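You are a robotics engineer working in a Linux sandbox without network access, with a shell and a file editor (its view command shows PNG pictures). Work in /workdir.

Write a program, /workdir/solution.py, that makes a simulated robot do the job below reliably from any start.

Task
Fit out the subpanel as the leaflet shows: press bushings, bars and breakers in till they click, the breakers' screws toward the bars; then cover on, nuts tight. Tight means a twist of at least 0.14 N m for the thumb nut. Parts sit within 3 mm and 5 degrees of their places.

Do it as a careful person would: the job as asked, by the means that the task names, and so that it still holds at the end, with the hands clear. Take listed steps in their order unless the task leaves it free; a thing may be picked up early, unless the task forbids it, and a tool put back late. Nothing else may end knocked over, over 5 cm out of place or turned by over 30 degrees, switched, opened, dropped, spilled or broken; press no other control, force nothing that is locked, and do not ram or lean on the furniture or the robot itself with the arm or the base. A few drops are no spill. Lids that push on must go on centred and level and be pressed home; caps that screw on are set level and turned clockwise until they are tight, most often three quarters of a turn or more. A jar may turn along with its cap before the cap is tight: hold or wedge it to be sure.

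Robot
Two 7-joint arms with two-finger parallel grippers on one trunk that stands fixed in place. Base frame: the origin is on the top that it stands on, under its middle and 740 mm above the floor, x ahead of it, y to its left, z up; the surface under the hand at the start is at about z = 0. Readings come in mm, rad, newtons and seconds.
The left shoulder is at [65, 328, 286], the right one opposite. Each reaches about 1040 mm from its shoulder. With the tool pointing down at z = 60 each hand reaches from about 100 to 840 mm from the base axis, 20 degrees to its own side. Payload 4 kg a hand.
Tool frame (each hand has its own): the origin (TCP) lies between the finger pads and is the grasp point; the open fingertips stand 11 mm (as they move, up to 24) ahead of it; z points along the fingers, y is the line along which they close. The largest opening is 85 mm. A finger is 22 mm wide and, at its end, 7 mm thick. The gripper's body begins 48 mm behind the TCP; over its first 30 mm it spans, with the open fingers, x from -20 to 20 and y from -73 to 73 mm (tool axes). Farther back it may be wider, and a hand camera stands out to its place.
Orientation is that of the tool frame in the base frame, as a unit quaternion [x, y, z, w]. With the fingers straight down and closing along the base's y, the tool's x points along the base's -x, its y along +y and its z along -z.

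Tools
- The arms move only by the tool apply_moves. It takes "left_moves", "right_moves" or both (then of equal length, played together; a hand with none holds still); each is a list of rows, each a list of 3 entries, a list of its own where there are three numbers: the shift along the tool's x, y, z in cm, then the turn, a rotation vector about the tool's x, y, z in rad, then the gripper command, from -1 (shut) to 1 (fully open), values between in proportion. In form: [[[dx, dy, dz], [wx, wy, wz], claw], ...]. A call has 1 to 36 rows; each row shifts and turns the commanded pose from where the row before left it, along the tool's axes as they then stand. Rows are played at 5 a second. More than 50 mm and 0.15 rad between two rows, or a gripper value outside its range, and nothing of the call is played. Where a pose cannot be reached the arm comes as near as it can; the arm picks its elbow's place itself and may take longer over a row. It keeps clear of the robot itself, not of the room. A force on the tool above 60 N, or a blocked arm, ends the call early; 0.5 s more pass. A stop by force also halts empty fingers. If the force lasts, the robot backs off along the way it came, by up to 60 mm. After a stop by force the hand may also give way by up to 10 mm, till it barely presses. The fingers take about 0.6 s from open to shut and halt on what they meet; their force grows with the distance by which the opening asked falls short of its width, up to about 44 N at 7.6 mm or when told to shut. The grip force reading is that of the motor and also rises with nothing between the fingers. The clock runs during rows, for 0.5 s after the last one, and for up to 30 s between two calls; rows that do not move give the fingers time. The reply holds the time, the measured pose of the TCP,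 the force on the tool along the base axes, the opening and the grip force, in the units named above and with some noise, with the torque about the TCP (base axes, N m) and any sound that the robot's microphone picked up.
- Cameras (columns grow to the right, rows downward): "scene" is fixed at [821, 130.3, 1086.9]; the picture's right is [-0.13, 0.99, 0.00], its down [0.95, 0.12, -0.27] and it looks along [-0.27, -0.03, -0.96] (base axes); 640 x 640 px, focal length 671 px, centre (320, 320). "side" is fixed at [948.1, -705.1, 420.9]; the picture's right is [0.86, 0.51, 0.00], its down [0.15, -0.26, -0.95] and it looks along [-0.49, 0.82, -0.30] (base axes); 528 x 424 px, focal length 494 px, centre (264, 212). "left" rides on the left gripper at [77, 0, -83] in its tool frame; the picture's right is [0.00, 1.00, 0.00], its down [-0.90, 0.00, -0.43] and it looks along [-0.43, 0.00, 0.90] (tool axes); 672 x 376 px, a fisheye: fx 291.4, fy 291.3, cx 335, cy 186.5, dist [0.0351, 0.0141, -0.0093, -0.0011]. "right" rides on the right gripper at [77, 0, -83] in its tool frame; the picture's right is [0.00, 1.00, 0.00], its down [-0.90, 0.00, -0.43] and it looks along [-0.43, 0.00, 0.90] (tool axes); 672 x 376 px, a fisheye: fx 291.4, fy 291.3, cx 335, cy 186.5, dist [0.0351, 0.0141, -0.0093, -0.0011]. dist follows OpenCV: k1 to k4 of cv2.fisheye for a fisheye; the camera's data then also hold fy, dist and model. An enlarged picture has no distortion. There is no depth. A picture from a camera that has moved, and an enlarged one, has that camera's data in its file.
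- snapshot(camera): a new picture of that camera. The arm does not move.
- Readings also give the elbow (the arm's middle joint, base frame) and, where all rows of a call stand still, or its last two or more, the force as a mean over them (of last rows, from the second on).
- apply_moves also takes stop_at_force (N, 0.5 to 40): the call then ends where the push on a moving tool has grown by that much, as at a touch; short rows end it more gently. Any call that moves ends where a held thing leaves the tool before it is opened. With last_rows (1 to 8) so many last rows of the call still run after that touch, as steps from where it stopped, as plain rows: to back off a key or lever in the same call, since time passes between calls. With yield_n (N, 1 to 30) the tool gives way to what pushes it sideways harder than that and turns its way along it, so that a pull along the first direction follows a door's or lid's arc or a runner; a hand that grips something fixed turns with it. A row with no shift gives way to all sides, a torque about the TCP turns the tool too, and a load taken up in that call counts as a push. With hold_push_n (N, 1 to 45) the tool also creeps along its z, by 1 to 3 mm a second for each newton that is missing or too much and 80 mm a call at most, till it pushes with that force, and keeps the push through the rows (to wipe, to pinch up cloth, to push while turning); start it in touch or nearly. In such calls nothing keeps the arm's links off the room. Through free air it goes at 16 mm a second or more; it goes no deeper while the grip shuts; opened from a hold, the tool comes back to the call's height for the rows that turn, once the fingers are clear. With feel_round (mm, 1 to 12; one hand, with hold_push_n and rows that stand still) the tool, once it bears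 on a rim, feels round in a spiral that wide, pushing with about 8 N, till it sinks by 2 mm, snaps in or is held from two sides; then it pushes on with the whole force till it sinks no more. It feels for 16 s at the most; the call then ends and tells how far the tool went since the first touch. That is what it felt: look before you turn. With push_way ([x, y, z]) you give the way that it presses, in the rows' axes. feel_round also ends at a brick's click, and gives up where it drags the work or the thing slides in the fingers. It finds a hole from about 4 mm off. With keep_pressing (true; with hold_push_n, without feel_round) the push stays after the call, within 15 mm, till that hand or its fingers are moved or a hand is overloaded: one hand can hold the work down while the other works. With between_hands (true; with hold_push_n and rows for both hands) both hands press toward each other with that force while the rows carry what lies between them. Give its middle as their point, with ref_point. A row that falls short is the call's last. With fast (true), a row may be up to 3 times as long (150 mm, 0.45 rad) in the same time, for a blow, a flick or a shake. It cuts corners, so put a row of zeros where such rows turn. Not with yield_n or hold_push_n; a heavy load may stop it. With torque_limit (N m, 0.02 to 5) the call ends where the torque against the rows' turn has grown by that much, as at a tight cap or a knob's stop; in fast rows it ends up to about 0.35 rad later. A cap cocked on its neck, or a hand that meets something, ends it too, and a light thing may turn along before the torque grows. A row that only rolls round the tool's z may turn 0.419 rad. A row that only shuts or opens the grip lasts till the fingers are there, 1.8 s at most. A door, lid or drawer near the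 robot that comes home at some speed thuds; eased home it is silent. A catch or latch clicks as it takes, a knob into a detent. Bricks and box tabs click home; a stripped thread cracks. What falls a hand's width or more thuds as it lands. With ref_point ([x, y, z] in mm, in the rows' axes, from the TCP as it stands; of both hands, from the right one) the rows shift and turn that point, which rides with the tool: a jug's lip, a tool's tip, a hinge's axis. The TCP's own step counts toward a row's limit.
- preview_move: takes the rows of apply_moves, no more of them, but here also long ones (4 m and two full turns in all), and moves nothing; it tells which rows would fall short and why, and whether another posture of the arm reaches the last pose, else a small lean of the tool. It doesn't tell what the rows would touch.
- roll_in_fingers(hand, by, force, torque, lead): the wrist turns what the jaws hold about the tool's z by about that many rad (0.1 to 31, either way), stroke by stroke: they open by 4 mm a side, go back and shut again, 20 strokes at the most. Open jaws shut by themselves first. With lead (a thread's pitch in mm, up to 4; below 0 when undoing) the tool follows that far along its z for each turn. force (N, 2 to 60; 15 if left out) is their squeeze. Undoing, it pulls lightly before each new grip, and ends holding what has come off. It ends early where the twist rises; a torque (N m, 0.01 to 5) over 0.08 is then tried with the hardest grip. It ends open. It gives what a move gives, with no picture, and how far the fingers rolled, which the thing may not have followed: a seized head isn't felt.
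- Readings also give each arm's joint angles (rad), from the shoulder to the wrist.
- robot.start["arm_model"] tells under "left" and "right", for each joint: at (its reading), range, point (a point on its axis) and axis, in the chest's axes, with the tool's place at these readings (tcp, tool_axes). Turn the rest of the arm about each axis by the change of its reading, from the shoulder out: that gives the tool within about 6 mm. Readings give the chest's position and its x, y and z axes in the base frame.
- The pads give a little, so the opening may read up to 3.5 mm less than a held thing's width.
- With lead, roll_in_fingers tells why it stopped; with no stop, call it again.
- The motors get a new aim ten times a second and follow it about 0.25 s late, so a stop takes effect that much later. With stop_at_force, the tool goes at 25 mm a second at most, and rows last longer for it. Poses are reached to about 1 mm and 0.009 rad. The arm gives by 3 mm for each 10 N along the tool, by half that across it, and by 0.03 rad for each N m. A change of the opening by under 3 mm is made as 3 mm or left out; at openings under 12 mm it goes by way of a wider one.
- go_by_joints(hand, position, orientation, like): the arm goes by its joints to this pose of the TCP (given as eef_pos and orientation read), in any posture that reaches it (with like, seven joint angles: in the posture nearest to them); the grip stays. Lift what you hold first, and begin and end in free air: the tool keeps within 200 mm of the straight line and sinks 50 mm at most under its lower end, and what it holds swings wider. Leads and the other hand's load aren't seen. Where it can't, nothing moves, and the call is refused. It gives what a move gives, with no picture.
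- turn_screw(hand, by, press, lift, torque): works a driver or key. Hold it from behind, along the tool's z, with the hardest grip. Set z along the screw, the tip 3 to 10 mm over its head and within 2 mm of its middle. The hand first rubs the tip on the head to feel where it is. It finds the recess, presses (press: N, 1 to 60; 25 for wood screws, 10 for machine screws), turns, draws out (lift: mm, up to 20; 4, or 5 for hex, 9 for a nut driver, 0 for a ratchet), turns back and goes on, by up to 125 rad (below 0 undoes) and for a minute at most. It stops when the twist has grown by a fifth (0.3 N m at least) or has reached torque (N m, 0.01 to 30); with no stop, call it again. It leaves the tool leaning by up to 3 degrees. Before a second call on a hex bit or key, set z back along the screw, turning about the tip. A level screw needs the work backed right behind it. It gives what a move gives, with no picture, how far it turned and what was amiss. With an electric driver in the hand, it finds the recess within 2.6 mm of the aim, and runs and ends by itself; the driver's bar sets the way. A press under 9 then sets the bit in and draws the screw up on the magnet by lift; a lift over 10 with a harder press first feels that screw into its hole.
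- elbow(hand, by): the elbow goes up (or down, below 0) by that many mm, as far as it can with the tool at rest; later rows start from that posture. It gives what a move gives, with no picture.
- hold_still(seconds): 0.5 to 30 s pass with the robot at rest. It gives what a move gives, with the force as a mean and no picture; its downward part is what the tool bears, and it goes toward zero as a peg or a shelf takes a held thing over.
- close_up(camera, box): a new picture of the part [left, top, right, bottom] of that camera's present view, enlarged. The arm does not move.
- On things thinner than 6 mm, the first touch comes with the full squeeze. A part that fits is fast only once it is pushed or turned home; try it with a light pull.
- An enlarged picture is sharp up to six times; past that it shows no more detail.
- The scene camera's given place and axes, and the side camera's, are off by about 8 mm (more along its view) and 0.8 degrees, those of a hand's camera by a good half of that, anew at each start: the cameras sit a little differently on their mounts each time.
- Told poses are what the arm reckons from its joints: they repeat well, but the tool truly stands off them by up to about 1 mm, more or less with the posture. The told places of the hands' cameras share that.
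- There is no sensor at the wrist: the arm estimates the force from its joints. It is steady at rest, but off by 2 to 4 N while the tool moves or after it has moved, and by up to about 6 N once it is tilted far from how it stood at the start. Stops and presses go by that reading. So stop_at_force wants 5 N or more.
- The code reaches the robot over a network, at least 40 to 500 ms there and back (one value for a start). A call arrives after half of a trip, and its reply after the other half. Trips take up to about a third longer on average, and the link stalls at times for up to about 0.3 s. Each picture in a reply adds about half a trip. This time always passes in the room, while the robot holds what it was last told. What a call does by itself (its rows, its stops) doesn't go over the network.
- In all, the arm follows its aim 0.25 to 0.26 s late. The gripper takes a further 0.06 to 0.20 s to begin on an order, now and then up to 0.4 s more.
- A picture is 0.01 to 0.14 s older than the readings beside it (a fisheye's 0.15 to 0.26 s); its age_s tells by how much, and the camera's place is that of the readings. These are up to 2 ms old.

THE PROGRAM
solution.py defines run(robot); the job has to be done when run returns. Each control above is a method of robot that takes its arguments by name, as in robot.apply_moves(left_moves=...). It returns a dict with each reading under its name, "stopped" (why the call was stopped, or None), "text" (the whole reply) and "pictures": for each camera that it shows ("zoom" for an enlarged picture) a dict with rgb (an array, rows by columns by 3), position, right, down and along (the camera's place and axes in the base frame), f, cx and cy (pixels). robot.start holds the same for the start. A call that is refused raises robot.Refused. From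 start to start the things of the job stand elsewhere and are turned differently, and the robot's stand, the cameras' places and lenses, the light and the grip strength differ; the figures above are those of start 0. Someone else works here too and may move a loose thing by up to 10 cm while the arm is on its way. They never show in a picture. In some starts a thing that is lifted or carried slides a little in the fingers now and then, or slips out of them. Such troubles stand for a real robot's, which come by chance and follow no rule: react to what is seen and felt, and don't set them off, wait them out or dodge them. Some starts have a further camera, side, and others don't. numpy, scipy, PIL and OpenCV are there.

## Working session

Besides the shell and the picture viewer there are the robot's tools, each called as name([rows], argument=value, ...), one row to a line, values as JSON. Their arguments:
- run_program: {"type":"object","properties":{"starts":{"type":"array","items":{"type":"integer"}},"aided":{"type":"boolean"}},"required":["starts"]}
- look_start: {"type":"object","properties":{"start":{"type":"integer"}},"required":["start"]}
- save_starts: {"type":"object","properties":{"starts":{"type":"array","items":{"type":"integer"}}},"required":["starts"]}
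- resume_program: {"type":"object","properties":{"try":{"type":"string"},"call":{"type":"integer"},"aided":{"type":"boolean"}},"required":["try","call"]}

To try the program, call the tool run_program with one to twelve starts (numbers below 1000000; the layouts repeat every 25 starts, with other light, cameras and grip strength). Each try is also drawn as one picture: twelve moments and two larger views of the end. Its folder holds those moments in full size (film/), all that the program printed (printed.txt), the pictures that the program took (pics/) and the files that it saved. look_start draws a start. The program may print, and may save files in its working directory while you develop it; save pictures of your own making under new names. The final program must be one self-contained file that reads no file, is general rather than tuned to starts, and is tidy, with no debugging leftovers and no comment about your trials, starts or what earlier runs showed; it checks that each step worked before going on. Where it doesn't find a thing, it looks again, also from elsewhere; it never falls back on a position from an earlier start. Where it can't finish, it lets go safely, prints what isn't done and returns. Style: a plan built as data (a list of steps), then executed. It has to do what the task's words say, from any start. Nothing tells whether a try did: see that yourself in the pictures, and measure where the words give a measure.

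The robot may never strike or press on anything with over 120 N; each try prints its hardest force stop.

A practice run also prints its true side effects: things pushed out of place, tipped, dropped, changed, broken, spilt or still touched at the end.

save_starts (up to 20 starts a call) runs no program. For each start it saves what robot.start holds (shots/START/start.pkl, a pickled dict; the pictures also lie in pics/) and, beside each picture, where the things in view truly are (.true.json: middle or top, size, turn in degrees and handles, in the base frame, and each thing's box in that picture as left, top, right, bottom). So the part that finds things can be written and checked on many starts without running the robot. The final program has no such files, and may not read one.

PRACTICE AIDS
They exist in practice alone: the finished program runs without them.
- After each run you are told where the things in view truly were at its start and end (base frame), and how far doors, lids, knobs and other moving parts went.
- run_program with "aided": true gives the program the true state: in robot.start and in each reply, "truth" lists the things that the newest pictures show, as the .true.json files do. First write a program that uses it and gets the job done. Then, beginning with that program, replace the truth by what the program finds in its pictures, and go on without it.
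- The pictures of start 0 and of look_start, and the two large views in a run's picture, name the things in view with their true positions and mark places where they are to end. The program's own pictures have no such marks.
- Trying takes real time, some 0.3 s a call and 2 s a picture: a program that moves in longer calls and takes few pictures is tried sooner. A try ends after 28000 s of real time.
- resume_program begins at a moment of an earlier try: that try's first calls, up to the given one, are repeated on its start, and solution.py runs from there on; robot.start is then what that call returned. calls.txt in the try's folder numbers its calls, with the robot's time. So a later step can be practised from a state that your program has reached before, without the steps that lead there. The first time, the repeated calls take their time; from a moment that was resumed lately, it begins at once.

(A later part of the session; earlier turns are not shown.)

```bash
cd /workdir/dev; cat x_dev.py x_drop.py x_nuts.py; cat build.py brief.sh
```

```text
# ---- dev hooks
import sys, time, pickle, traceback, builtins
np.set_printoptions(precision=1,suppress=True,linewidth=200)
LOG=open('log.txt','w',buffering=1); REC=open('rec.pkl','wb'); JOB=[None]; N=[0]; T0=time.time()
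def log(*a): builtins.print(*a,file=LOG)
def now(): return JOB[0].rig.reading['time_s'] if JOB[0] else 0
def print(*a): log('PRINT',*a); builtins.print('%.0f #%d'%(now(),N[0]),str(' '.join(map(str,a)))[:130])
def slim(x): return {k:({c:{a:b for a,b in p.items() if a!='rgb'} for c,p in v.items()} if k=='pictures' else v) for k,v in x.items()}
class Proxy:
    def __init__(s,r): s.r=r; s.start=r.start; s.Refused=r.Refused; pickle.dump(('start',0,r.start),REC)
    def __getattr__(s,name):
        def f(**k):
            N[0]+=1
            try: x=getattr(s.r,name)(**k)
            except s.Refused as e: log('  #%d REFUSED'%N[0],name,e); raise
            pickle.dump(('reply',N[0],name,slim(x),k),REC); REC.flush()
            h='left' if 'left_moves' in k else 'right' if 'right_moves' in k else k.get('hand')
            if h:
                ex=[l for l in x['text'].splitlines() if not l.startswith(('left','right','chest','time_s','truth','stops so'))]
                o={a:b for a,b in k.items() if a in('stop_at_force','hold_push_n','feel_round','by','torque_limit')}
                log('  #%d %.0f %s %s n%d'%(N[0],x['time_s'],h[0],name[:5],len(k.get(h+'_moves',[]))),o or '',np.array(x[h+'_eef_pos']),'F',np.array(x[h+'_contact_force']),'w',x[h+'_grip_width'],' | '.join(ex).replace('the force on the tool changed by as much as asked','touch')[:200])
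            return x
        return f
def state():
    j=JOB[0]; W=j.world
    return dict(loose=[(p.kind.name,p.frame,p.score) for p in W.loose],ghosts=[g.middle for g in W.ghosts],before=[(k.name,getattr(v,'n',0),[p.frame for p in ps]) for k,(v,ps) in W.before.items()],overview=getattr(W.overview,'n',0),leads=[(p.kind.name,p.frame,p.score) for p in W.leads],lifted=[k.name for k in W.lifted],unfound={k.name:n for k,n in j.unfound.items()},clicks=j.rig.clicks,seats=[(k.name,s) for k,s in W.seats],panel=W.panel,bench=W.bench,mounts=dict(j.cameras.mounts),
      held={h:(g.kind.name,g.frame,g.width,g.seats) for h,g in j.held.items()},step=j.step and j.step.name,failures=list(j.failures),asked=dict(j.rig.asked),reading=slim(j.rig.reading))
def show(p):
    f=inverse(JOB[0].world.bench)@p.frame
    return '%s %s up%s yaw%.0f s%.2f'%(p.kind.name[:6],p.middle.round(),(10*f[2,:3]).round().astype(int),heading(f[:3,0])/DEG,p.score)
def enc(a):
    return ('part',JOB[0].world.loose.index(a)) if isinstance(a,Part) and a in JOB[0].world.loose else ('lead',a.kind.name,a.frame,a.score) if isinstance(a,Part) else ('kind',a.name) if isinstance(a,Kind) else a if isinstance(a,(str,tuple,float,int)) else None
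def hook(cls,name,after=None):
    f=getattr(cls,name)
    def g(self,*a,**k):
        n=N[0]; s=state(); pickle.dump(('state',n,name,[enc(x) for x in a],s),REC); t=time.process_time()
        try: r=f(self,*a,**k)
        except Trouble as e: log('@%d'%n,name,'TROUBLE',e); raise
        if after: log('@%d'%n,name,'cpu%.0f'%(time.process_time()-t),after(s,r,*a))
        return r
    setattr(cls,name,g)
def diff(a,b): v=as_six(inverse(a)@b); return '%s %s'%(v[:3],v[3:]/DEG)
def a_survey(s,r):
    W=JOB[0].world; old=[f for _,f,_ in s['loose']]; new=[p for p in W.loose if not any(gap(p.frame,f)[0]<1e-6 for f in old)]
    gone=[show(Part(KINDS[n],f,c)) for n,f,c in s['loose'] if not any(gap(p.frame,f)[0]<1e-6 for p in W.loose)]
    return 'missing %s'%[k.name for k in KINDS.values() if W.missing(k)>0]+''.join('\n      new '+show(p) for p in new)+''.join('\n      gone '+p for p in gone)
hook(World,'survey',a_survey)
hook(World,'inspect',lambda s,r,h,p:show(p)+' moved '+diff(s['loose'][JOB[0].world.loose.index(p)][1],p.frame))
hook(World,'measure_panel',lambda s,r,*a:diff(JOB[0].world.bench,JOB[0].world.panel))
hook(World,'measure_row',lambda s,r,*a:diff(JOB[0].world.bench,JOB[0].world.panel))
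hook(World,'measure_stud',lambda s,r,*a:diff(JOB[0].world.bench,JOB[0].world.panel))
hook(Job,'examine',lambda s,r,h,k:'s%.2f %s %s'%(r.score,JOB[0].held[k].kind.name,diff(inverse(s['held'][k][1]),inverse(JOB[0].held[k].frame))))
hook(Job,'in_place',lambda s,r,h,p,*a:'%s %s'%(r,diff(JOB[0].world.panel@JOB[0].step.seat,p.frame)))
hook(Job,'lower',lambda s,r,h,t,b:'%.1f'%JOB[0].height_over(h,t))
hook(World,'discover',lambda s,r,h,p:'lead '+show(p)+' -> '+'; '.join(show(q)+'*'*(q in JOB[0].world.loose) for q in r))
hook(World,'hints',lambda s,r,k:'; '.join(map(show,r)))
hook(Job,'hunt',lambda s,r,K:' '.join('%s:%d'%(k.name,JOB[0].world.missing(k)) for k in K))
hook(Job,'retake',lambda s,r:r and 'RETAKEN')
hook(Planner,'next_pick',lambda s,m:m and '%s w%d tilt%.0f cost%.1f %s'%(m.hand,m.grip.width,tilt_of(m.tool)/DEG,m.cost,show(m.part)))
hook(Job,'let_go',lambda s,r,*a:'off '+diff(JOB[0].world.panel@JOB[0].step.seat,pose(r.frame[:3,3],JOB[0].world.panel[:3,:3]))[:-16])
_ov=Cameras.overview
def overview(self): v=_ov(self); v.n=N[0]; return v
Cameras.overview=overview
hook(World,'changes',lambda s,r,k:'; '.join(map(show,r)))
_al=Cameras.align
def align(self,h,a,b): r=_al(self,h,a,b); log('align',h,len(b),as_six(self.mounts[h])*[1,1,1,1e3,1e3,1e3],r[:3,3]); return r
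Cameras.align=align
for _n in('hand_over','set_down','recover','bring_home'): hook(Job,_n)
_init=Job.__init__
def init(self,r): _init(self,r); JOB[0]=self
Job.__init__=init
_fit=Job.fit_part
def fit_part(self,st): log('=== %s at %.0f s, #%d, real %.0f'%(st.name,now(),N[0],time.time()-T0)); pickle.dump(('state',N[0],'step',[st.name],state()),REC); _fit(self,st)
Job.fit_part=fit_part
_run=run
def run(robot):
    try: _run(Proxy(robot))
    except Exception: log(traceback.format_exc()); builtins.print(traceback.format_exc()[-500:])
    REC.flush()
# ---- dev: lets go of parts on purpose, to practise finding them again
import zlib
RNG=[None]; PLANNED={}; P_DROP=0.5
def drop_now(j,hand):
    r=j.rig; w=r.width(hand); log('DROP',j.held[hand].kind.name,show(j.held[hand].part(r.tool(hand))))
    r.grip(hand,min(85,w+14)); r.play(hand,[r.aims[hand]]*3); r.rise=None; r.go(hand,shifted(r.aims[hand],Z*RNG[0].choice([45]))); r.grip(hand,0)
    raise Trouble('dropped on purpose')
def due(j,phase):
    if RNG[0] is None: RNG[0]=np.random.default_rng(zlib.crc32(j.rig.robot.start['pictures']['scene']['rgb'].tobytes()))
    if j.step not in PLANNED: PLANNED[j.step]=RNG[0].choice(['lift','way','hover','low'],p=[.3,.25,.25,.2]) if RNG[0].random()<(P_DROP if j.step.kind.small else .7) else None
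    if PLANNED[j.step]==phase: PLANNED[j.step]=None; return True
_pick=Job.pick
def pick(j,m):
    _pick(j,m); h=m.hand
    if due(j,'lift'): drop_now(j,h)
Job.pick=pick
_hover=Job.hover
def hover(j,h):
    if due(j,'way'):
        m=j.planner().seating(h,j.held[h]); g=shifted(m.tool,Z*HOVER); st=j.rig.route(h,g,j.held[h].body,np.r_[j.world.obstacles(),j.rig.blocks(OTHER[h])])
        if st and st[0]: j.rig.play(h,st[0][:max(1,int(len(st[0])*RNG[0].uniform(.3,.95)))])
        drop_now(j,h)
    m=_hover(j,h)
    if due(j,'hover'): drop_now(j,h)
    if due(j,'low'): j.rig.go(h,shifted(m.tool,j.world.panel[:3,:3]@j.step.aside+Z*(j.step.above+RNG[0].uniform(0,15))),step=10); drop_now(j,h)
    return m
Job.hover=hover
# ---- dev: cover and nuts only; some nuts are turned over or let go, to practise the recovery
del PLAN[:12]
def due(j,phase):
    if RNG[0] is None: RNG[0]=np.random.default_rng(zlib.crc32(j.rig.robot.start['pictures']['scene']['rgb'].tobytes()))
    if j.step not in PLANNED:
        PLANNED[j.step]=RNG[0].choice(['flip','way','hover','low','none'],p=[.25,.1,.25,.15,.25]) if j.step.kind is NUT else None; log('PLANNED',PLANNED[j.step])
    if PLANNED[j.step]==phase: PLANNED[j.step]=None; return True
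_choose=Job.choose
def choose(j):
    if due(j,'flip'):
        for p in j.at_hand(): p.frame=p.frame@NUT.flip
        FL.append(1)
    return _choose(j)
Job.choose=choose
FL=[]
_take=World.take
def take(W,part):
    _take(W,part)
    if FL:
        FL.clear()
        for p in W.loose:
            if p.kind is NUT and p.frame[2,2]<0: p.frame=p.frame@NUT.flip
World.take=take
import sys,glob,os
os.chdir(os.path.dirname(os.path.abspath(__file__)))
def source(extra=()):
    return '\n\n'.join(open(f).read().rstrip('\n')+'\n' for f in sorted(glob.glob('src/*.py'))+list(extra))
if __name__=='__main__':
    open('../solution.py','w').write(source(sys.argv[1:]))
    print(len(open('../solution.py').read().splitlines()),'lines')
# one line per try: touches (L), pushes (p), clicks (*), troubles (T)
for d in $*; do echo -n "$(basename $d): "; awk '/^===/{printf "|%s%s", $2,substr($3,1,1)} /lower cpu/{printf " %s",$4} /hold_push_n/{match($0,/hold_push_n.: [0-9]+/); p=substr($0,RSTART+14,RLENGTH-14)} /snap/{printf " p%s*",p; p=""} /in_place/{printf " (%s)",$4} /^PRINT/{printf " T"} END{print ""}' $d/log.txt; done
```

run_program(starts=[60,64,3,14,15,25,47,58], aided=true)

```text
start 60: the program ran to its end; ended at 2666 s after 1794 calls; force stops 0; side effects: none; picture: runs/026_start60/film.png
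truly, at the start (base frame, mm): subpanel cover middle [455.0, -302.0, 36.0], turned -180.0 degrees; cable bushing middle [617.0, -216.0, 22.0], turned 139.0 degrees; cable bushing middle [595.0, -118.0, 22.0], turned -65.0 degrees; cable bushing middle [590.0, -29.0, 22.0], turned 3.0 degrees; neutral terminal bar middle [610.0, 155.0, 25.0], turned 90.0 degrees; ground terminal bar middle [565.0, 354.0, 7.0], turned -171.0 degrees; double breaker middle [390.0, 255.0, 47.0], turned 90.0 degrees; grey single breaker middle [390.0, 175.0, 47.0], turned 90.0 degrees; black single breaker middle [515.0, 230.0, 47.0], turned 90.0 degrees; black single breaker middle [418.0, 122.0, 26.0], turned 103.0 degrees; white single breaker middle [515.0, 120.0, 47.0], turned 90.0 degrees; grey single breaker middle [451.0, 329.0, 20.0], turned 90.0 degrees; black single breaker middle [515.0, 175.0, 47.0], turned 90.0 degrees; thumb nut middle [573.0, 45.0, 20.0], turned -15.0 degrees; thumb nut middle [610.0, 77.0, 20.0], turned 90.0 degrees; subpanel box middle [435.0, -50.0, 49.0], turned 90.0 degrees
truly, at the end (base frame, mm): subpanel cover middle [455.0, -305.0, 36.0], turned -180.0 degrees; cable bushing middle [617.0, -216.0, 22.0], turned 139.0 degrees; cable bushing middle [595.0, -118.0, 22.0], turned -65.0 degrees; cable bushing middle [590.0, -29.0, 22.0], turned 3.0 degrees; neutral terminal bar middle [610.0, 155.0, 25.0], turned 90.0 degrees; ground terminal bar middle [565.0, 354.0, 7.0], turned -171.0 degrees; double breaker middle [390.0, 255.0, 47.0], turned 90.0 degrees; grey single breaker middle [390.0, 175.0, 47.0], turned 90.0 degrees; black single breaker middle [515.0, 230.0, 47.0], turned 90.0 degrees; black single breaker middle [418.0, 122.0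, 26.0], turned 103.0 degrees; white single breaker middle [515.0, 120.0, 47.0], turned 90.0 degrees; grey single breaker middle [451.0, 334.0, 19.0], turned 90.0 degrees; black single breaker middle [515.0, 175.0, 47.0], turned 90.0 degrees; thumb nut middle [573.0, 45.0, 20.0], turned -15.0 degrees; thumb nut middle [610.0, 77.0, 20.0], turned 90.0 degrees
309 #174 cover: the cover does not go into its place
532 #329 cover: the cover does not go into its place
746 #477 cover: the cover does not go into its place
957 #620 cover: the cover does not go into its place
1159 #765 cover: the cover does not go into its place
1369 #911 cover: the cover does not go into its place
1578 #1054 cover: the cover does not go into its place
1792 #1202 cover: the cover does not go into its place
2004 #1346 cover: the cover does not go into its place
2219 #1493 cover: the cover does not go into its place
2420 #1639 cover: the cover does not go into its place
2638 #1785 cover: the cover does not go into its place
2666 #1794 Not done: cover, thumb nut 1, thumb nut 2

start 64: the program ran to its end; ended at 1047 s after 434 calls; force stops 0; side effects: none; picture: runs/026_start64/film.png
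truly, at the start (base frame, mm): subpanel cover middle [455.0, -102.0, 36.0], turned -180.0 degrees; cable bushing middle [593.0, 48.0, 22.0], turned -171.0 degrees; cable bushing middle [621.0, 218.0, 22.0], turned 109.0 degrees; cable bushing middle [568.0, 164.0, 22.0], turned -154.0 degrees; neutral terminal bar middle [576.0, 442.0, 21.0], turned -114.0 degrees; ground terminal bar middle [549.0, 552.0, 7.0], turned -66.0 degrees; double breaker middle [390.0, 455.0, 47.0], turned 90.0 degrees; grey single breaker middle [390.0, 375.0, 47.0], turned 90.0 degrees; black single breaker middle [490.0, 400.0, 26.0], turned -62.0 degrees; black single breaker middle [390.0, 320.0, 47.0], turned 90.0 degrees; white single breaker middle [515.0, 320.0, 47.0], turned 90.0 degrees; grey single breaker middle [493.0, 505.0, 26.0], turned 49.0 degrees; black single breaker middle [426.0, 545.0, 20.0], turned 90.0 degrees; thumb nut middle [570.0, 227.0, 20.0], turned 101.0 degrees; thumb nut middle [583.0, 357.0, 20.0], turned 53.0 degrees; subpanel box middle [435.0, 150.0, 49.0], turned 90.0 degrees
truly, at the end (base frame, mm): subpanel cover middle [433.0, 149.0, 80.0], turned -90.0 degrees; cable bushing middle [593.0, 48.0, 22.0], turned -171.0 degrees; cable bushing middle [621.0, 218.0, 22.0], turned 109.0 degrees; cable bushing middle [605.0, 160.0, 22.0], turned -158.0 degrees; neutral terminal bar middle [576.0, 442.0, 21.0], turned -114.0 degrees; ground terminal bar middle [549.0, 552.0, 7.0], turned -66.0 degrees; double breaker middle [390.0, 455.0, 47.0], turned 90.0 degrees; grey single breaker middle [390.0, 375.0, 47.0], turned 90.0 degrees; black single breaker middle [490.0, 400.0, 26.0], turned -62.0 degrees; black single breaker middle [390.0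, 320.0, 47.0], turned 90.0 degrees; white single breaker middle [515.0, 320.0, 47.0], turned 90.0 degrees; grey single breaker middle [493.0, 505.0, 26.0], turned 50.0 degrees; black single breaker middle [427.0, 546.0, 19.0], turned 90.0 degrees; thumb nut middle [352.0, 257.0, 77.0], turned 77.0 degrees; thumb nut middle [516.0, 41.0, 77.0], turned 42.0 degrees; scrap tray middle [300.0, 595.0, 13.0], turned 90.0 degrees
194 #97 cover: the cover does not lie flat on the panel
213 #111 cover: the cover lies badly on its seat
274 #155 thumb nut 1: dropped on purpose
582 #247 thumb nut 2: dropped on purpose
614 #270 thumb nut 2: the left hand shut to 0.0 mm, not on the nut
634 #287 thumb nut 2: no nut can be taken
663 #305 thumb nut 2: no nut can be taken
682 #317 thumb nut 2: no nut can be taken
712 #335 thumb nut 2: no nut can be taken
1047 #434 The subpanel is fitted out.

start 3: the program ran to its end; ended at 2448 s after 1769 calls; force stops 0; side effects: none; picture: runs/026_start3/film.png
truly, at the start (base frame, mm): subpanel cover middle [455.0, -202.0, 36.0], turned -180.0 degrees; cable bushing middle [633.0, -112.0, 22.0], turned 122.0 degrees; cable bushing middle [610.0, 10.0, 22.0], turned 90.0 degrees; cable bushing middle [629.0, -169.0, 22.0], turned -143.0 degrees; neutral terminal bar middle [572.0, 81.0, 21.0], turned 77.0 degrees; ground terminal bar middle [669.0, 335.0, 7.0], turned -93.0 degrees; double breaker middle [390.0, 355.0, 47.0], turned 90.0 degrees; grey single breaker middle [390.0, 275.0, 47.0], turned 90.0 degrees; black single breaker middle [514.0, 369.0, 47.0], turned -91.0 degrees; black single breaker middle [390.0, 220.0, 47.0], turned 90.0 degrees; white single breaker middle [515.0, 220.0, 47.0], turned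 90.0 degrees; grey single breaker middle [522.0, 427.0, 22.0], turned 90.0 degrees; black single breaker middle [430.0, 453.0, 12.0], turned 102.0 degrees; thumb nut middle [571.0, 291.0, 20.0], turned 57.0 degrees; thumb nut middle [569.0, 9.0, 20.0], turned -156.0 degrees; subpanel box middle [435.0, 50.0, 49.0], turned 90.0 degrees
truly, at the end (base frame, mm): subpanel cover middle [450.0, -202.0, 36.0], turned 179.0 degrees; cable bushing middle [634.0, -112.0, 22.0], turned 122.0 degrees; cable bushing middle [611.0, 10.0, 22.0], turned 90.0 degrees; cable bushing middle [630.0, -169.0, 22.0], turned -143.0 degrees; neutral terminal bar middle [574.0, 81.0, 21.0], turned 77.0 degrees; ground terminal bar middle [669.0, 335.0, 7.0], turned -93.0 degrees; double breaker middle [390.0, 355.0, 47.0], turned 90.0 degrees; grey single breaker middle [390.0, 275.0, 47.0], turned 90.0 degrees; black single breaker middle [514.0, 369.0, 47.0], turned -91.0 degrees; black single breaker middle [390.0, 220.0, 47.0], turned 90.0 degrees; white single breaker middle [515.0, 220.0, 47.0], turned 90.0 degrees; grey single breaker middle [522.0, 429.0, 22.0], turned 90.0 degrees; black single breaker middle [430.0, 453.0, 12.0], turned 102.0 degrees; thumb nut middle [571.0, 291.0, 20.0], turned 57.0 degrees; thumb nut middle [570.0, 9.0, 20.0], turned -156.0 degrees; scrap tray middle [300.0, 495.0, 13.0], turned 90.0 degrees
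278 #167 cover: the cover does not go into its place
472 #314 cover: the cover does not go into its place
669 #458 cover: the cover does not go into its place
867 #601 cover: the cover does not go into its place
1064 #745 cover: the cover does not go into its place
1259 #890 cover: the cover does not go into its place
1459 #1037 cover: the cover does not go into its place
1648 #1181 cover: the cover does not go into its place
1842 #1326 cover: the cover does not go into its place
2040 #1472 cover: the cover does not go into its place
2232 #1617 cover: the cover does not go into its place
2423 #1761 cover: the cover does not go into its place
2448 #1769 Not done: cover, thumb nut 1, thumb nut 2

start 14: the program ran to its end; ended at 1449 s after 1162 calls; force stops 0; side effects: none; picture: runs/026_start14/film.png
truly, at the start (base frame, mm): subpanel cover middle [455.0, -102.0, 36.0], turned -180.0 degrees; cable bushing middle [593.0, 48.0, 22.0], turned -171.0 degrees; cable bushing middle [621.0, 218.0, 22.0], turned 109.0 degrees; cable bushing middle [568.0, 164.0, 22.0], turned -154.0 degrees; neutral terminal bar middle [576.0, 442.0, 21.0], turned -114.0 degrees; ground terminal bar middle [549.0, 552.0, 7.0], turned -66.0 degrees; double breaker middle [390.0, 455.0, 47.0], turned 90.0 degrees; grey single breaker middle [390.0, 375.0, 47.0], turned 90.0 degrees; black single breaker middle [490.0, 400.0, 26.0], turned -62.0 degrees; black single breaker middle [390.0, 320.0, 47.0], turned 90.0 degrees; white single breaker middle [515.0, 320.0, 47.0], turned 90.0 degrees; grey single breaker middle [493.0, 505.0, 26.0], turned 49.0 degrees; black single breaker middle [426.0, 545.0, 20.0], turned 90.0 degrees; thumb nut middle [570.0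, 227.0, 20.0], turned 101.0 degrees; thumb nut middle [583.0, 357.0, 20.0], turned 53.0 degrees; leaflet middle [172.0, 33.0, 133.0], turned 91.0 degrees
truly, at the end (base frame, mm): subpanel cover middle [457.0, -102.0, 36.0], turned 0.0 degrees; cable bushing middle [593.0, 48.0, 22.0], turned -171.0 degrees; cable bushing middle [621.0, 218.0, 22.0], turned 109.0 degrees; cable bushing middle [568.0, 164.0, 22.0], turned -154.0 degrees; neutral terminal bar middle [576.0, 442.0, 21.0], turned -114.0 degrees; ground terminal bar middle [549.0, 552.0, 7.0], turned -66.0 degrees; double breaker middle [390.0, 455.0, 47.0], turned 90.0 degrees; grey single breaker middle [390.0, 375.0, 47.0], turned 90.0 degrees; black single breaker middle [490.0, 400.0, 26.0], turned -62.0 degrees; black single breaker middle [390.0, 320.0, 47.0], turned 90.0 degrees; white single breaker middle [515.0, 320.0, 47.0], turned 90.0 degrees; grey single breaker middle [493.0, 505.0, 26.0], turned 49.0 degrees; black single breaker middle [427.0, 547.0, 19.0], turned 90.0 degrees; thumb nut middle [570.0, 227.0, 20.0], turned 101.0 degrees; thumb nut middle [583.0, 357.0, 20.0], turned 53.0 degrees; scrap tray middle [300.0, 595.0, 13.0], turned 90.0 degrees
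152 #75 cover: the cover does not lie flat on the panel
167 #89 cover: the cover lies badly on its seat
179 #99 cover: the cover lies badly on its seat
330 #236 cover: the cover does not go into its place
430 #311 cover: the cover does not lie flat on the panel
510 #377 cover: the cover does not lie flat on the panel
606 #455 cover: the cover does not lie flat on the panel
757 #591 cover: the cover does not go into its place
915 #726 cover: the cover does not lie flat on the panel
1073 #853 cover: the cover does not lie flat on the panel
1238 #999 cover: the cover does not go into its place
1428 #1151 cover: the cover does not go into its place
1449 #1162 Not done: cover, thumb nut 1, thumb nut 2

start 15: the program ran to its end; ended at 2521 s after 1808 calls; force stops 0; side effects: none; picture: runs/026_start15/film.png
truly, at the start (base frame, mm): subpanel cover middle [250.0, -182.0, 36.0], turned 135.0 degrees; cable bushing middle [449.0, -190.0, 22.0], turned 167.0 degrees; cable bushing middle [508.0, -100.0, 22.0], turned 104.0 degrees; cable bushing middle [398.0, -278.0, 22.0], turned 40.0 degrees; neutral terminal bar middle [715.0, 64.0, 21.0], turned 112.0 degrees; ground terminal bar middle [616.0, -140.0, 11.0], turned -169.0 degrees; double breaker middle [597.0, 258.0, 47.0], turned 45.0 degrees; grey single breaker middle [496.0, 300.0, 21.0], turned 135.0 degrees; black single breaker middle [649.0, 183.0, 26.0], turned -22.0 degrees; black single breaker middle [533.0, 202.0, 26.0], turned 136.0 degrees; white single breaker middle [590.0, 74.0, 47.0], turned 45.0 degrees; grey single breaker middle [710.0, 294.0, 12.0], turned 112.0 degrees; black single breaker middle [629.0, 113.0, 47.0], turned 45.0 degrees; thumb nut middle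 [461.0, -140.0, 20.0], turned 143.0 degrees; thumb nut middle [538.0, -54.0, 20.0], turned 35.0 degrees; leaflet middle [219.0, 191.0, 133.0], turned 40.0 degrees
truly, at the end (base frame, mm): subpanel cover middle [248.0, -182.0, 36.0], turned 135.0 degrees; cable bushing middle [449.0, -190.0, 22.0], turned 167.0 degrees; cable bushing middle [508.0, -101.0, 22.0], turned 104.0 degrees; cable bushing middle [398.0, -279.0, 22.0], turned 40.0 degrees; neutral terminal bar middle [717.0, 64.0, 21.0], turned 112.0 degrees; ground terminal bar middle [616.0, -140.0, 11.0], turned -169.0 degrees; double breaker middle [598.0, 258.0, 47.0], turned 45.0 degrees; grey single breaker middle [493.0, 302.0, 20.0], turned 135.0 degrees; black single breaker middle [649.0, 183.0, 26.0], turned -22.0 degrees; black single breaker middle [534.0, 202.0, 26.0], turned 136.0 degrees; white single breaker middle [591.0, 74.0, 47.0], turned 45.0 degrees; grey single breaker middle [710.0, 294.0, 12.0], turned 112.0 degrees; black single breaker middle [629.0, 113.0, 47.0], turned 45.0 degrees; thumb nut middle [461.0, -140.0, 20.0], turned 143.0 degrees; thumb nut middle [538.0, -55.0, 20.0], turned 35.0 degrees
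313 #177 cover: the cover does not go into its place
506 #324 cover: the cover does not go into its place
707 #471 cover: the cover does not go into its place
906 #620 cover: the cover does not go into its place
1098 #766 cover: the cover does not go into its place
1292 #911 cover: the cover does not go into its place
1490 #1059 cover: the cover does not go into its place
1691 #1207 cover: the cover does not go into its place
1884 #1353 cover: the cover does not go into its place
2076 #1498 cover: the cover does not go into its place
2278 #1645 cover: the cover does not go into its place
2498 #1798 cover: the cover does not go into its place
2521 #1808 Not done: cover, thumb nut 1, thumb nut 2

start 25: the program ran to its end; ended at 2325 s after 1781 calls; force stops 0; side effects: none; picture: runs/026_start25/film.png
truly, at the start (base frame, mm): subpanel cover middle [455.0, -202.0, 36.0], turned 180.0 degrees; cable bushing middle [627.0, -117.0, 22.0], turned 78.0 degrees; cable bushing middle [610.0, 10.0, 22.0], turned 90.0 degrees; cable bushing middle [621.0, -38.0, 22.0], turned 8.0 degrees; neutral terminal bar middle [610.0, 255.0, 25.0], turned 90.0 degrees; ground terminal bar middle [648.0, 372.0, 21.0], turned -142.0 degrees; double breaker middle [390.0, 355.0, 47.0], turned 90.0 degrees; grey single breaker middle [287.0, 309.0, 20.0], turned 180.0 degrees; black single breaker middle [515.0, 330.0, 47.0], turned 90.0 degrees; black single breaker middle [390.0, 220.0, 47.0], turned 90.0 degrees; white single breaker middle [515.0, 220.0, 47.0], turned 90.0 degrees; grey single breaker middle [497.0, 467.0, 12.0], turned -31.0 degrees; black single breaker middle [515.0, 275.0, 47.0], turned 90.0 degrees; thumb nut middle [603.0,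 79.0, 20.0], turned -168.0 degrees; thumb nut middle [610.0, 177.0, 20.0], turned 90.0 degrees; leaflet middle [181.0, -25.0, 133.0], turned 88.0 degrees
truly, at the end (base frame, mm): subpanel cover middle [456.0, -204.0, 36.0], turned -179.0 degrees; cable bushing middle [627.0, -117.0, 22.0], turned 78.0 degrees; cable bushing middle [610.0, 10.0, 22.0], turned 90.0 degrees; cable bushing middle [621.0, -38.0, 22.0], turned 8.0 degrees; neutral terminal bar middle [610.0, 255.0, 25.0], turned 90.0 degrees; ground terminal bar middle [647.0, 373.0, 21.0], turned -142.0 degrees; double breaker middle [390.0, 355.0, 47.0], turned 90.0 degrees; grey single breaker middle [283.0, 309.0, 19.0], turned 176.0 degrees; black single breaker middle [515.0, 330.0, 47.0], turned 90.0 degrees; black single breaker middle [390.0, 220.0, 47.0], turned 90.0 degrees; white single breaker middle [515.0, 220.0, 47.0], turned 90.0 degrees; grey single breaker middle [497.0, 467.0, 12.0], turned -31.0 degrees; black single breaker middle [515.0, 275.0, 47.0], turned 90.0 degrees; thumb nut middle [603.0, 79.0, 20.0], turned -168.0 degrees; thumb nut middle [610.0, 177.0, 20.0], turned 90.0 degrees; scrap tray middle [300.0, 495.0, 13.0], turned 90.0 degrees
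273 #174 cover: the cover does not go into its place
451 #316 cover: the cover does not go into its place
634 #461 cover: the cover does not go into its place
820 #604 cover: the cover does not go into its place
1000 #750 cover: the cover does not go into its place
1190 #899 cover: the cover does not go into its place
1380 #1043 cover: the cover does not go into its place
1558 #1190 cover: the cover does not go into its place
1746 #1338 cover: the cover does not go into its place
1936 #1481 cover: the cover does not go into its place
2115 #1626 cover: the cover does not go into its place
2299 #1771 cover: the cover does not go into its place
2325 #1781 Not done: cover, thumb nut 1, thumb nut 2

start 47: the program ran to its end; ended at 2150 s after 1541 calls; force stops 0; side effects: none; picture: runs/026_start47/film.png
truly, at the start (base frame, mm): subpanel cover middle [250.0, -182.0, 36.0], turned 135.0 degrees; cable bushing middle [438.0, -225.0, 22.0], turned -49.0 degrees; cable bushing middle [402.0, -263.0, 22.0], turned -171.0 degrees; cable bushing middle [516.0, -127.0, 22.0], turned 62.0 degrees; neutral terminal bar middle [714.0, 39.0, 21.0], turned 14.0 degrees; ground terminal bar middle [808.0, 70.0, 7.0], turned 33.0 degrees; double breaker middle [597.0, 258.0, 47.0], turned 45.0 degrees; grey single breaker middle [541.0, 202.0, 47.0], turned 45.0 degrees; black single breaker middle [677.0, 296.0, 16.0], turned 38.0 degrees; black single breaker middle [502.0, 163.0, 47.0], turned 45.0 degrees; white single breaker middle [590.0, 74.0, 47.0], turned 45.0 degrees; grey single breaker middle [648.0, 181.0, 26.0], turned -135.0 degrees; black single breaker middle [629.0, 113.0, 47.0], turned 45.0 degrees; thumb nut middle [687.0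, 108.0, 20.0], turned -138.0 degrees; thumb nut middle [557.0, -33.0, 20.0], turned -49.0 degrees; leaflet middle [295.0, 246.0, 133.0], turned 45.0 degrees
truly, at the end (base frame, mm): subpanel cover middle [248.0, -180.0, 36.0], turned -45.0 degrees; cable bushing middle [438.0, -226.0, 22.0], turned -49.0 degrees; cable bushing middle [402.0, -263.0, 22.0], turned -171.0 degrees; cable bushing middle [516.0, -127.0, 22.0], turned 62.0 degrees; neutral terminal bar middle [715.0, 37.0, 21.0], turned 14.0 degrees; ground terminal bar middle [808.0, 70.0, 7.0], turned 33.0 degrees; double breaker middle [598.0, 258.0, 47.0], turned 45.0 degrees; grey single breaker middle [541.0, 202.0, 47.0], turned 45.0 degrees; black single breaker middle [678.0, 297.0, 16.0], turned 38.0 degrees; black single breaker middle [502.0, 163.0, 47.0], turned 45.0 degrees; white single breaker middle [591.0, 74.0, 47.0], turned 45.0 degrees; grey single breaker middle [648.0, 181.0, 26.0], turned -135.0 degrees; black single breaker middle [629.0, 113.0, 47.0], turned 45.0 degrees; thumb nut middle [687.0, 108.0, 20.0], turned -138.0 degrees; thumb nut middle [557.0, -33.0, 20.0], turned -49.0 degrees
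286 #174 cover: the cover does not go into its place
478 #318 cover: the cover does not go into its place
681 #466 cover: the cover does not go into its place
880 #614 cover: the cover does not go into its place
1081 #762 cover: the cover does not go into its place
1258 #890 cover: the cover does not lie flat on the panel
1277 #904 cover: the cover lies badly on its seat
1297 #917 cover: the cover lies badly on its seat
1531 #1086 cover: the cover does not go into its place
1729 #1235 cover: the cover does not go into its place
1926 #1382 cover: the cover does not go into its place
2120 #1527 cover: the cover does not go into its place
2150 #1541 Not done: cover, thumb nut 1, thumb nut 2

start 58: the program ran to its end; ended at 2112 s after 1567 calls; force stops 0; side effects: none; picture: runs/026_start58/film.png
truly, at the start (base frame, mm): subpanel cover middle [455.0, -302.0, 36.0], turned 180.0 degrees; cable bushing middle [568.0, -149.0, 22.0], turned 42.0 degrees; cable bushing middle [572.0, 16.0, 22.0], turned -11.0 degrees; cable bushing middle [618.0, -17.0, 22.0], turned -168.0 degrees; neutral terminal bar middle [609.0, 174.0, 21.0], turned 138.0 degrees; ground terminal bar middle [620.0, 298.0, 21.0], turned 76.0 degrees; double breaker middle [360.0, 251.0, 39.0], turned -81.0 degrees; grey single breaker middle [390.0, 175.0, 47.0], turned 90.0 degrees; black single breaker middle [515.0, 230.0, 47.0], turned 90.0 degrees; black single breaker middle [390.0, 120.0, 47.0], turned 90.0 degrees; white single breaker middle [515.0, 120.0, 47.0], turned 90.0 degrees; grey single breaker middle [474.0, 328.0, 22.0], turned 90.0 degrees; black single breaker middle [515.0, 175.0, 47.0], turned 90.0 degrees; thumb nut middle [566.0, -82.0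, 20.0], turned -161.0 degrees; thumb nut middle [578.0, 79.0, 20.0], turned 75.0 degrees; subpanel box middle [435.0, -50.0, 49.0], turned 90.0 degrees
truly, at the end (base frame, mm): subpanel cover middle [456.0, -302.0, 36.0], turned 0.0 degrees; cable bushing middle [568.0, -149.0, 22.0], turned 42.0 degrees; cable bushing middle [572.0, 16.0, 22.0], turned -11.0 degrees; cable bushing middle [618.0, -17.0, 22.0], turned -168.0 degrees; neutral terminal bar middle [610.0, 175.0, 21.0], turned 138.0 degrees; ground terminal bar middle [621.0, 298.0, 21.0], turned 76.0 degrees; double breaker middle [360.0, 251.0, 39.0], turned -81.0 degrees; grey single breaker middle [390.0, 175.0, 47.0], turned 90.0 degrees; black single breaker middle [515.0, 230.0, 47.0], turned 90.0 degrees; black single breaker middle [390.0, 120.0, 47.0], turned 90.0 degrees; white single breaker middle [515.0, 120.0, 47.0], turned 90.0 degrees; grey single breaker middle [474.0, 330.0, 22.0], turned 90.0 degrees; black single breaker middle [515.0, 175.0, 47.0], turned 90.0 degrees; thumb nut middle [566.0, -82.0, 20.0], turned -161.0 degrees; thumb nut middle [578.0, 79.0, 20.0], turned 75.0 degrees
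134 #50 cover: stopped in row 3 (right hand): the held thing left the tool; the commanded pose is now the measured one
308 #188 cover: the cover does not go into its place
490 #331 cover: the cover does not go into its place
673 #474 cover: the cover does not go into its place
783 #550 cover: the cover does not lie flat on the panel
955 #689 cover: the cover does not go into its place
1143 #835 cover: the cover does not go into its place
1330 #980 cover: the cover does not go into its place
1519 #1125 cover: the cover does not go into its place
1710 #1272 cover: the cover does not go into its place
1903 #1415 cover: the cover does not go into its place
2094 #1558 cover: the cover does not go into its place
2112 #1567 Not done: cover, thumb nut 1, thumb nut 2
```

```bash
cd /workdir; grep -v '^  #' runs/026_start3/log.txt | head -60 | cut -c1-220
```

```text
align left 3 [ 0.2  0.1 -2.3 -4.1 -2.3 -0.7] [434.7  51.4  13.9]
align right 3 [ 1.7  1.   4.8 -3.8  8.8  0.3] [435.3  50.2  14.3]
=== cover at 79 s, #33, real 164
@33 survey cpu39 missing []
      new leafle [167.   3. 134.] up[0 8 5] yaw1 s0.55
      new cover [ 453. -201.   36.] up[ 0  0 10] yaw90 s0.79
      new tray [307. 496.  13.] up[ 0  0 10] yaw90 s0.65
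      new 60 A b [393. 356.  47.] up[ 0  0 10] yaw0 s0.62
      new 15 A b [392. 221.  47.] up[ 0  0 10] yaw-0 s0.72
      new 15 A b [517. 369.  47.] up[ 0  0 10] yaw179 s0.67
      new 20 A b [392. 276.  47.] up[ 0  0 10] yaw-0 s0.66
      new 15 A b [433. 454.  12.] up[10  0  0] yaw21 s0.58
      new 30 A b [517. 220.  47.] up[ 0  0 10] yaw0 s0.56
      new neutra [571.  81.  21.] up[ 0 10 -1] yaw-13 s0.58
      new ground [671. 333.   7.] up[ 0 10 -1] yaw177 s0.78
      new bushin [609.   9.  22.] up[ 0  0 10] yaw-1 s0.60
      new bushin [ 631. -113.   22.] up[ 0  0 10] yaw-0 s0.60
      new bushin [ 627. -170.   22.] up[ 0  0 10] yaw0 s0.58
      new nut [573. 290.  20.] up[ 0  0 10] yaw3 s0.61
      new nut [569.   9.  20.] up[ 0  0 10] yaw0 s0.60
      new 20 A b [525. 427.  23.] up[10  1  3] yaw2 s0.56
@42 hunt cpu0 
@42 retake cpu0 None
PLANNED None
@42 next_pick cpu0 right w12 tilt0 cost2.9 cover [ 453. -201.   36.] up[ 0  0 10] yaw90 s0.79
@43 inspect cpu1 cover [ 455. -203.   36.] up[ 0  0 10] yaw90 s0.83 moved [-1.9  1.2 -0.2] [-0.1 -0.1  0.2]
@50 examine cpu1 s0.88 cover [-0.5  0.2 -0.8] [ 0.2  0.1 -0.3]
@51 measure_row cpu1 [-0.3 -6.1 -1.3] [-0.   0.   0.2]
@55 lower cpu0 13.7
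@58 lower cpu0 13.7
@61 lower cpu0 13.7
@64 lower cpu0 13.7
@67 lower cpu0 13.7
@70 lower cpu0 13.6
@73 lower cpu0 13.8
@76 lower cpu0 13.7
@79 lower cpu0 13.7
@82 lower cpu0 13.6
@85 lower cpu0 13.5
@88 lower cpu0 13.7
@91 lower cpu0 13.6
@94 lower cpu0 13.6
@97 lower cpu0 13.7
@100 lower cpu0 13.9
@103 lower cpu0 13.8
@106 lower cpu0 13.8
@109 examine cpu1 s0.88 cover [ 0.2 -0.2 -0.2] [-0.2  0.1 -0.1]
@110 measure_row cpu1 [-3.2 -7.1 -2.1] [-0.  -0.   0.2]
@114 lower cpu0 14.5
@117 lower cpu0 14.1
@120 lower cpu0 14.0
@123 lower cpu0 13.9
@126 lower cpu0 14.4
@129 lower cpu0 14.5
@132 lower cpu0 14.1
@135 lower cpu0 14.2
@138 lower cpu0 14.3
@141 lower cpu0 14.2
@144 lower cpu0 14.3
@147 lower cpu0 14.3
```

```bash
cd /workdir/dev; cat src/i_job.py | sed -n 1,330p
```

```text
# ---------------------------------------------------------------- doing the job

PATIENCE, NUT_TWIST, NUT_PITCH, NUT_TRAVEL = 12, 0.25, 0.8, 4.2
NUT_IDLING = 1.8 * FULL * NUT_TRAVEL / NUT_PITCH
FAILED_FITS = (ArithmeticError, IndexError, ValueError, cv2.error)
PROBES = [0 * Z] + [circle(0, 0, radius, 0, 8)[k] for radius in (1.7, 3.4) for k in (0, 4, 2, 6, 1, 5, 3, 7)]


class Lost(Trouble):
    """A part was looked for everywhere and not found."""


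class Job:
    """Carries out the steps.

    held: the grip of each hand that holds something.  failures: tool frames that did not serve in this step.
    unfound: how many of each kind were looked for in vain.  blocked: whether something may lie on the step's seat.
    """

    def __init__(self, robot):
        self.rig = Rig(robot)
        self.cameras = Cameras(self.rig)
        self.world = World(self.rig, self.cameras)
        self.held, self.failures, self.step = {}, [], None
        self.unfound, self.retakes, self.blocked = {}, 0, False

    def planner(self):
        return Planner(self.rig, self.world, self.step, self.failures)

    # ---- getting about

    def move(self, hand, goal, opening=None):
        width = round(max(self.rig.width(hand), opening or 0))
        body = self.held[hand].body if hand in self.held else hand_shape(width).blocks
        self.rig.travel(hand, goal, body, np.r_[self.world.obstacles(), self.rig.blocks(OTHER[hand])], opening)

    def rise(self, hand, by):
        self.rig.sure(self.rig.go(hand, shifted(self.rig.aims[hand], Z * by), step=25))

    def park(self, *hands):
        for hand in hands:
            bearing, arm = SIDE[hand] * 65 * DEG, self.rig.arms[hand]
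            goal = fingers_down(np.r_[arm.shoulder[:2], HIGH] + turn(Z * bearing) @ X * 430, bearing)
            if self.world.bench is None:
                self.rise(hand, HIGH - self.rig.tool(hand)[2, 3])
                if self.rig.joints(hand)[1] < -0.2:
                    self.rise(hand, 30)
                    self.rig.sure(self.rig.by_joints(hand, goal, arm.posture(goal)))
            if gap(self.rig.tool(hand), goal)[0] > 20:
                self.move(hand, goal)

    # ---- getting ready

    def panel_sighting(self, camera, rough):
        view = self.cameras.look(camera, carry(rough, PANEL.shape.corners))
        score, frame = sight_panel(view, rough)
        if score < 0.5:
            raise Trouble(f"the {camera} camera does not show the panel clearly")
        return view.told, frame

    def calibrate(self, hand, rough):
        """Looks at the panel from three sides, and at the own fingers; gives the panel's frame."""
        arm, tools, sightings, pads = self.rig.arms[hand], [], [], []

        def ease(tool):
            angles = arm.posture(raised(tool, HIGH))
            return -1 if angles is None else min(0.25, arm.slack(angles))

        for yaw, lean in ((70, 0), (0, -22), (-70, 0)):
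            bearing = heading(rough[:3, 3] - arm.shoulder) + SIDE[hand] * yaw * DEG
            tools.append(max((self.cameras.aim(hand, rough[:3, 3] + Z * 25, 270, bearing, (lean + more) * DEG)
                              for more in (0, -12, 12, -24, 24)), key=ease))
        self.move(hand, raised(tools[0], HIGH))
        obstacles = np.r_[self.world.stand, BENCH.blocks(shifted(rough, Z * 100))]
        for tool in tools:
            self.rig.travel(hand, tool, hand_shape(85).blocks, obstacles)
            sightings.append(self.panel_sighting(hand, rough))
            view = self.cameras.look(hand, carry(self.rig.tool(hand), ball(PADS.middle, 65) * [0.4, 1, 0.4]))
            score, frame = sight_pads(view, self.rig.tool(hand))
            if score > 0.6:
                pads.append((view.told, frame, self.rig.tool(hand)))
        if not pads:
            raise Trouble(f"the {hand} camera does not show its fingers clearly")
        self.park(hand)
        return self.cameras.align(hand, sightings, pads)

    def get_ready(self):
        """Finds the panel, and corrects the three cameras' places by it."""
        self.park(*HANDS)
        self.cameras.mounts.update({camera: np.eye(4) for camera in self.cameras.mounts})
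        rough = find_panel(self.cameras.overview())
        told, seen = self.panel_sighting("scene", rough)
        mean = np.mean([self.calibrate(hand, rough) for hand in HANDS], 0)
        panel = pose(mean[:3, 3], turn(Z * heading(mean[:3, 0])))
        self.cameras.mounts["scene"] = inverse(told) @ panel @ inverse(seen) @ told
        self.world.panel, self.world.bench = panel, raised(panel, BOARD_TOP)

    # ---- knowing where everything is

    def look_for(self, lead):
        move = None if lead.is_behind_robot else self.planner().looking(lead.middle)
        if move is None:
            return []
        self.failures.append(move.tool)
        self.park(OTHER[move.hand])
        self.move(move.hand, move.tool, 85)
        return self.world.discover(move.hand, lead)

    def follow_up(self, kind, leads):
        """Looks at one lead after another while a part of the kind is missing; gives what was seen."""
        found = []
        for lead in leads:
            try:
                found += self.look_for(lead)
            except Trouble:
                self.recover()
            if not self.world.missing(kind):
                break
        return found

    def hunt(self, kinds):
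        """Looks with the hands' cameras for what is missing of these kinds, in the likeliest places first."""
        world, found = self.world, []
        for leads in (world.changes, world.leads_to, world.hints, world.everywhere):
            for kind in kinds:
                if world.missing(kind) and (leads != world.everywhere or kind is self.step.kind):
                    if leads == world.hints:
                        self.park(*HANDS)
                    found += self.follow_up(kind, leads(kind))
            world.admit(found, FAINT if leads == world.everywhere else LIKELY)
        self.unfound.update({kind: world.missing(kind) for kind in kinds})

    def at_hand(self):
        return [part for part in self.world.loose if part.kind is self.step.kind]

    def doubt_those_at_hand(self):
        for part in self.at_hand():
            self.world.doubt(part)

    def take_stock(self):
        """Accounts for every part, since one that is not known of could be knocked or built in."""
        self.park(*HANDS)
        if self.blocked:
            self.doubt_those_at_hand()
            self.world.leads.append(Part(self.step.kind, self.world.panel @ self.step.seat, 1.0))
            self.unfound, self.blocked = {}, False
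        self.world.survey()
        if not self.at_hand():
            self.unfound.pop(self.step.kind, None)
        self.hunt([kind for kinds in FAMILIES for kind in kinds
                   if kind.clamps and self.world.missing(kind) > self.unfound.get(kind, 0)])
        self.unfound = {kind: min(count, self.world.missing(kind)) for kind, count in self.unfound.items()}
        self.world.leads = []
        if not self.at_hand():
            raise Lost(f"no {self.step.kind.name} is seen")

    # ---- taking, passing on and letting go

    def holds(self, hand):
        return self.rig.asked[hand] == 0 and self.rig.width(hand) > 6

    def holds_squarely(self, hand, grip):
        return self.holds(hand) and -4.5 < self.rig.width(hand) - grip.width < 2.5

    def keeps(self, hand):
        if not self.holds(hand):
            raise Trouble(f"the {self.held[hand].kind.name} has left the {hand} hand")

    def close_on(self, hand, grip, tool, opening):
        """Goes in, feeling for anything in the way, and shuts the fingers."""
        start = backed(tool, 30)
        self.rig.sure(self.rig.go(hand, start, opening))
        self.rig.settle(hand, start)
        stopped = self.rig.go(hand, tool, step=5, stop_at_force=10)["stopped"]
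        fault = f"did not get to the {grip.kind.name}: {stopped}"
        if gap(self.rig.tool(hand), tool)[0] < 3:
            self.rig.grip(hand, 0)
            if self.holds_squarely(hand, grip):
                self.held[hand] = grip
                return
            fault = f"shut to {self.rig.width(hand)} mm, not on the {grip.kind.name}"
            self.rig.grip(hand, opening)
        self.failures.append(tool)
        self.rig.go(hand, start, step=25)
        raise Trouble(f"the {hand} hand {fault}")

    def choose(self):
        """The next move to take a part; where there is none, the parts are first looked at again from close by."""
        move = self.planner().next_pick()
        if move is None:
            self.doubt_those_at_hand()
            self.hunt([self.step.kind])
            move = self.planner().next_pick()
        if move is None:
            raise Trouble(f"no {self.step.kind.name} can be taken")
        return move

    def pick(self, move):
        hand, part = move.hand, move.part
        self.park(OTHER[hand])
        for _ in range(3):
            self.failures.append(move.tool)
            self.move(hand, backed(move.tool, LOOK_BACK), move.opening)
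            steady = self.world.inspect(hand, part)
            self.failures.pop()
            move = self.planner().picking([part], [hand])
            if move is None:
                raise Trouble(f"the {part.kind.name} lies otherwise than it seemed")
            distance, angle = gap(self.rig.tool(hand), backed(move.tool, LOOK_BACK))
            if steady and distance < 30 and angle < 0.3:
                break
        self.move(hand, backed(move.tool, LOOK_BACK), move.opening)
        try:
            if not steady:
                raise Trouble(f"the sightings of the {part.kind.name} do not agree")
            self.close_on(hand, move.grip, move.tool, move.opening)
        except Trouble:
            self.world.mistrust(part)
            raise
        self.world.take(part)
        self.rise(hand, max(30, 100 - part.corners[:, 2].min()))

    def examine(self, hand, holder):
        """Measures with one hand's camera how the part sits in the holder's fingers."""
        grip, tool = self.held[holder], self.rig.tool(holder)
        if not self.holds_squarely(holder, grip):
            raise Trouble(f"the {grip.kind.name} has slipped in the {holder} hand")
        expected = grip.part(tool)
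        view = self.cameras.look(hand, np.r_[expected.corners, ball(expected.middle, grip.kind.shape.radius + 8)])
        seen = in_fingers(expected, tool, carry(tool, Z * (fingertip(grip.width) - 5)), view, hand == holder)
        if seen.score < 0.25:
            raise Trouble(f"the {grip.kind.name} is not seen in the {holder} hand")
        self.held[holder] = Grip(seen.kind, inverse(seen.frame) @ tool, grip.width, grip.seats, measured=True)
        return seen

    def hand_over(self, move):
        giver, taker, opening = move.hand, OTHER[move.hand], min(85, move.taker.width + 14)
        self.move(giver, move.tool)
        for _ in range(2):
            tool = self.held[giver].part(self.rig.tool(giver)).frame @ move.taker.frame
            self.move(taker, backed(tool, STANDOFF), opening)
            part = self.examine(taker, giver)
            distance, angle = gap(tool, part.frame @ move.taker.frame)
            if part.kind is not move.taker.kind or angle > 1:
                self.park(taker)
                return
            if distance < 5 and angle < 0.1:
                break
        tool = part.frame @ move.taker.frame
        if distances(move.taker.hand(tool, 14), self.rig.blocks(giver)).min() < 1:
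            raise Trouble(f"the {part.kind.name} has slid too far to be passed on")
        self.close_on(taker, move.taker, tool, opening)
        del self.held[giver]
        self.rig.grip(giver, move.opening)
        self.rig.sure(self.rig.go(giver, backed(self.rig.tool(giver), 70), step=25))
        self.park(giver)

    def lower(self, hand, tool, beyond):
        """Goes down to the tool's frame and beyond until something is felt."""
        self.rig.go(hand, shifted(tool, -Z * beyond), step=2.5, stop_at_force=7)
        self.keeps(hand)

    def height_over(self, hand, tool):
        return self.rig.tool(hand)[2, 3] - tool[2, 3]

    def release(self, hand):
        """Counts the held part as lying where it now is."""
        part = self.held.pop(hand).part(self.rig.tool(hand))
        part.score = SURE
        self.world.loose.append(part)
        return part

    def let_go(self, hand, opening):
        for _ in range(3):
            if self.rig.force(hand)[2] > 8:
                self.rig.go(hand, shifted(self.rig.aims[hand], Z * (self.rig.force(hand)[2] - 4) / STIFFNESS))
        part = self.release(hand)
        self.rig.grip(hand, opening)
        return part

    def set_down(self, hand):
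        move = self.planner().setting_down(hand, self.held[hand], anyhow=True)
        if move is None:
            raise Trouble(f"there is no room to lay the {self.held[hand].kind.name} down")
        self.failures.append(move.tool)
        self.move(hand, shifted(move.tool, Z * HOVER))
        self.rig.sure(self.rig.go(hand, shifted(move.tool, Z * 25)))
        self.lower(hand, move.tool, 14)
        self.let_go(hand, max(move.opening, self.rig.width(hand) + 8))
        self.rise(hand, LOOK_BACK)

    # ---- bringing a part to its seat

    def in_hand(self, hand):
        return [self.held[hand].part(self.rig.tool(hand)).screen] if hand in self.held else []

    def sight_open_panel(self, hand):
        self.world.measure_panel(hand, self.in_hand(hand))

    def sight_row(self, hand):
        self.world.measure_row(hand, self.in_hand(hand))

    def sight_stud(self, hand):
        if hand in self.held:
            self.world.measure_stud(hand, self.step.place, self.in_hand(hand))

    def hover(self, hand):
        """Measures the held part and its seat from just above; gives the move that seats it."""
        for _ in range(3):
            move = self.planner().seating(hand, self.held[hand])
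            if move:
                self.move(hand, shifted(move.tool, Z * HOVER))
                self.examine(hand, hand)
                self.step.sight(self, hand)
                move = self.planner().seating(hand, self.held[hand])
            if move and gap(self.rig.tool(hand), move.tool)[1] < 0.3:
                return move
        raise Trouble(f"the {self.step.kind.name} sits badly in the {hand} hand")

    def probe(self, hand, tool):
        """Touches down at the tool's frame, then all round it while the part stands on the rim of its seat."""
        step, clicks, touches = self.step, self.rig.clicks, []

        def touch(offset):
            target = shifted(tool, self.world.panel[:3, :3] @ (offset + np.array(step.aside) / 4))
            if touches:
                clear = tool[2, 3] + max(step.touch + 7, self.height_over(hand, tool) + 3)
                self.rise(hand, clear - self.rig.aims[hand][2, 3])
            self.rig.sure(self.rig.go(hand, raised(target, self.rig.aims[hand][2, 3])))
            self.lower(hand, target, 6)
```

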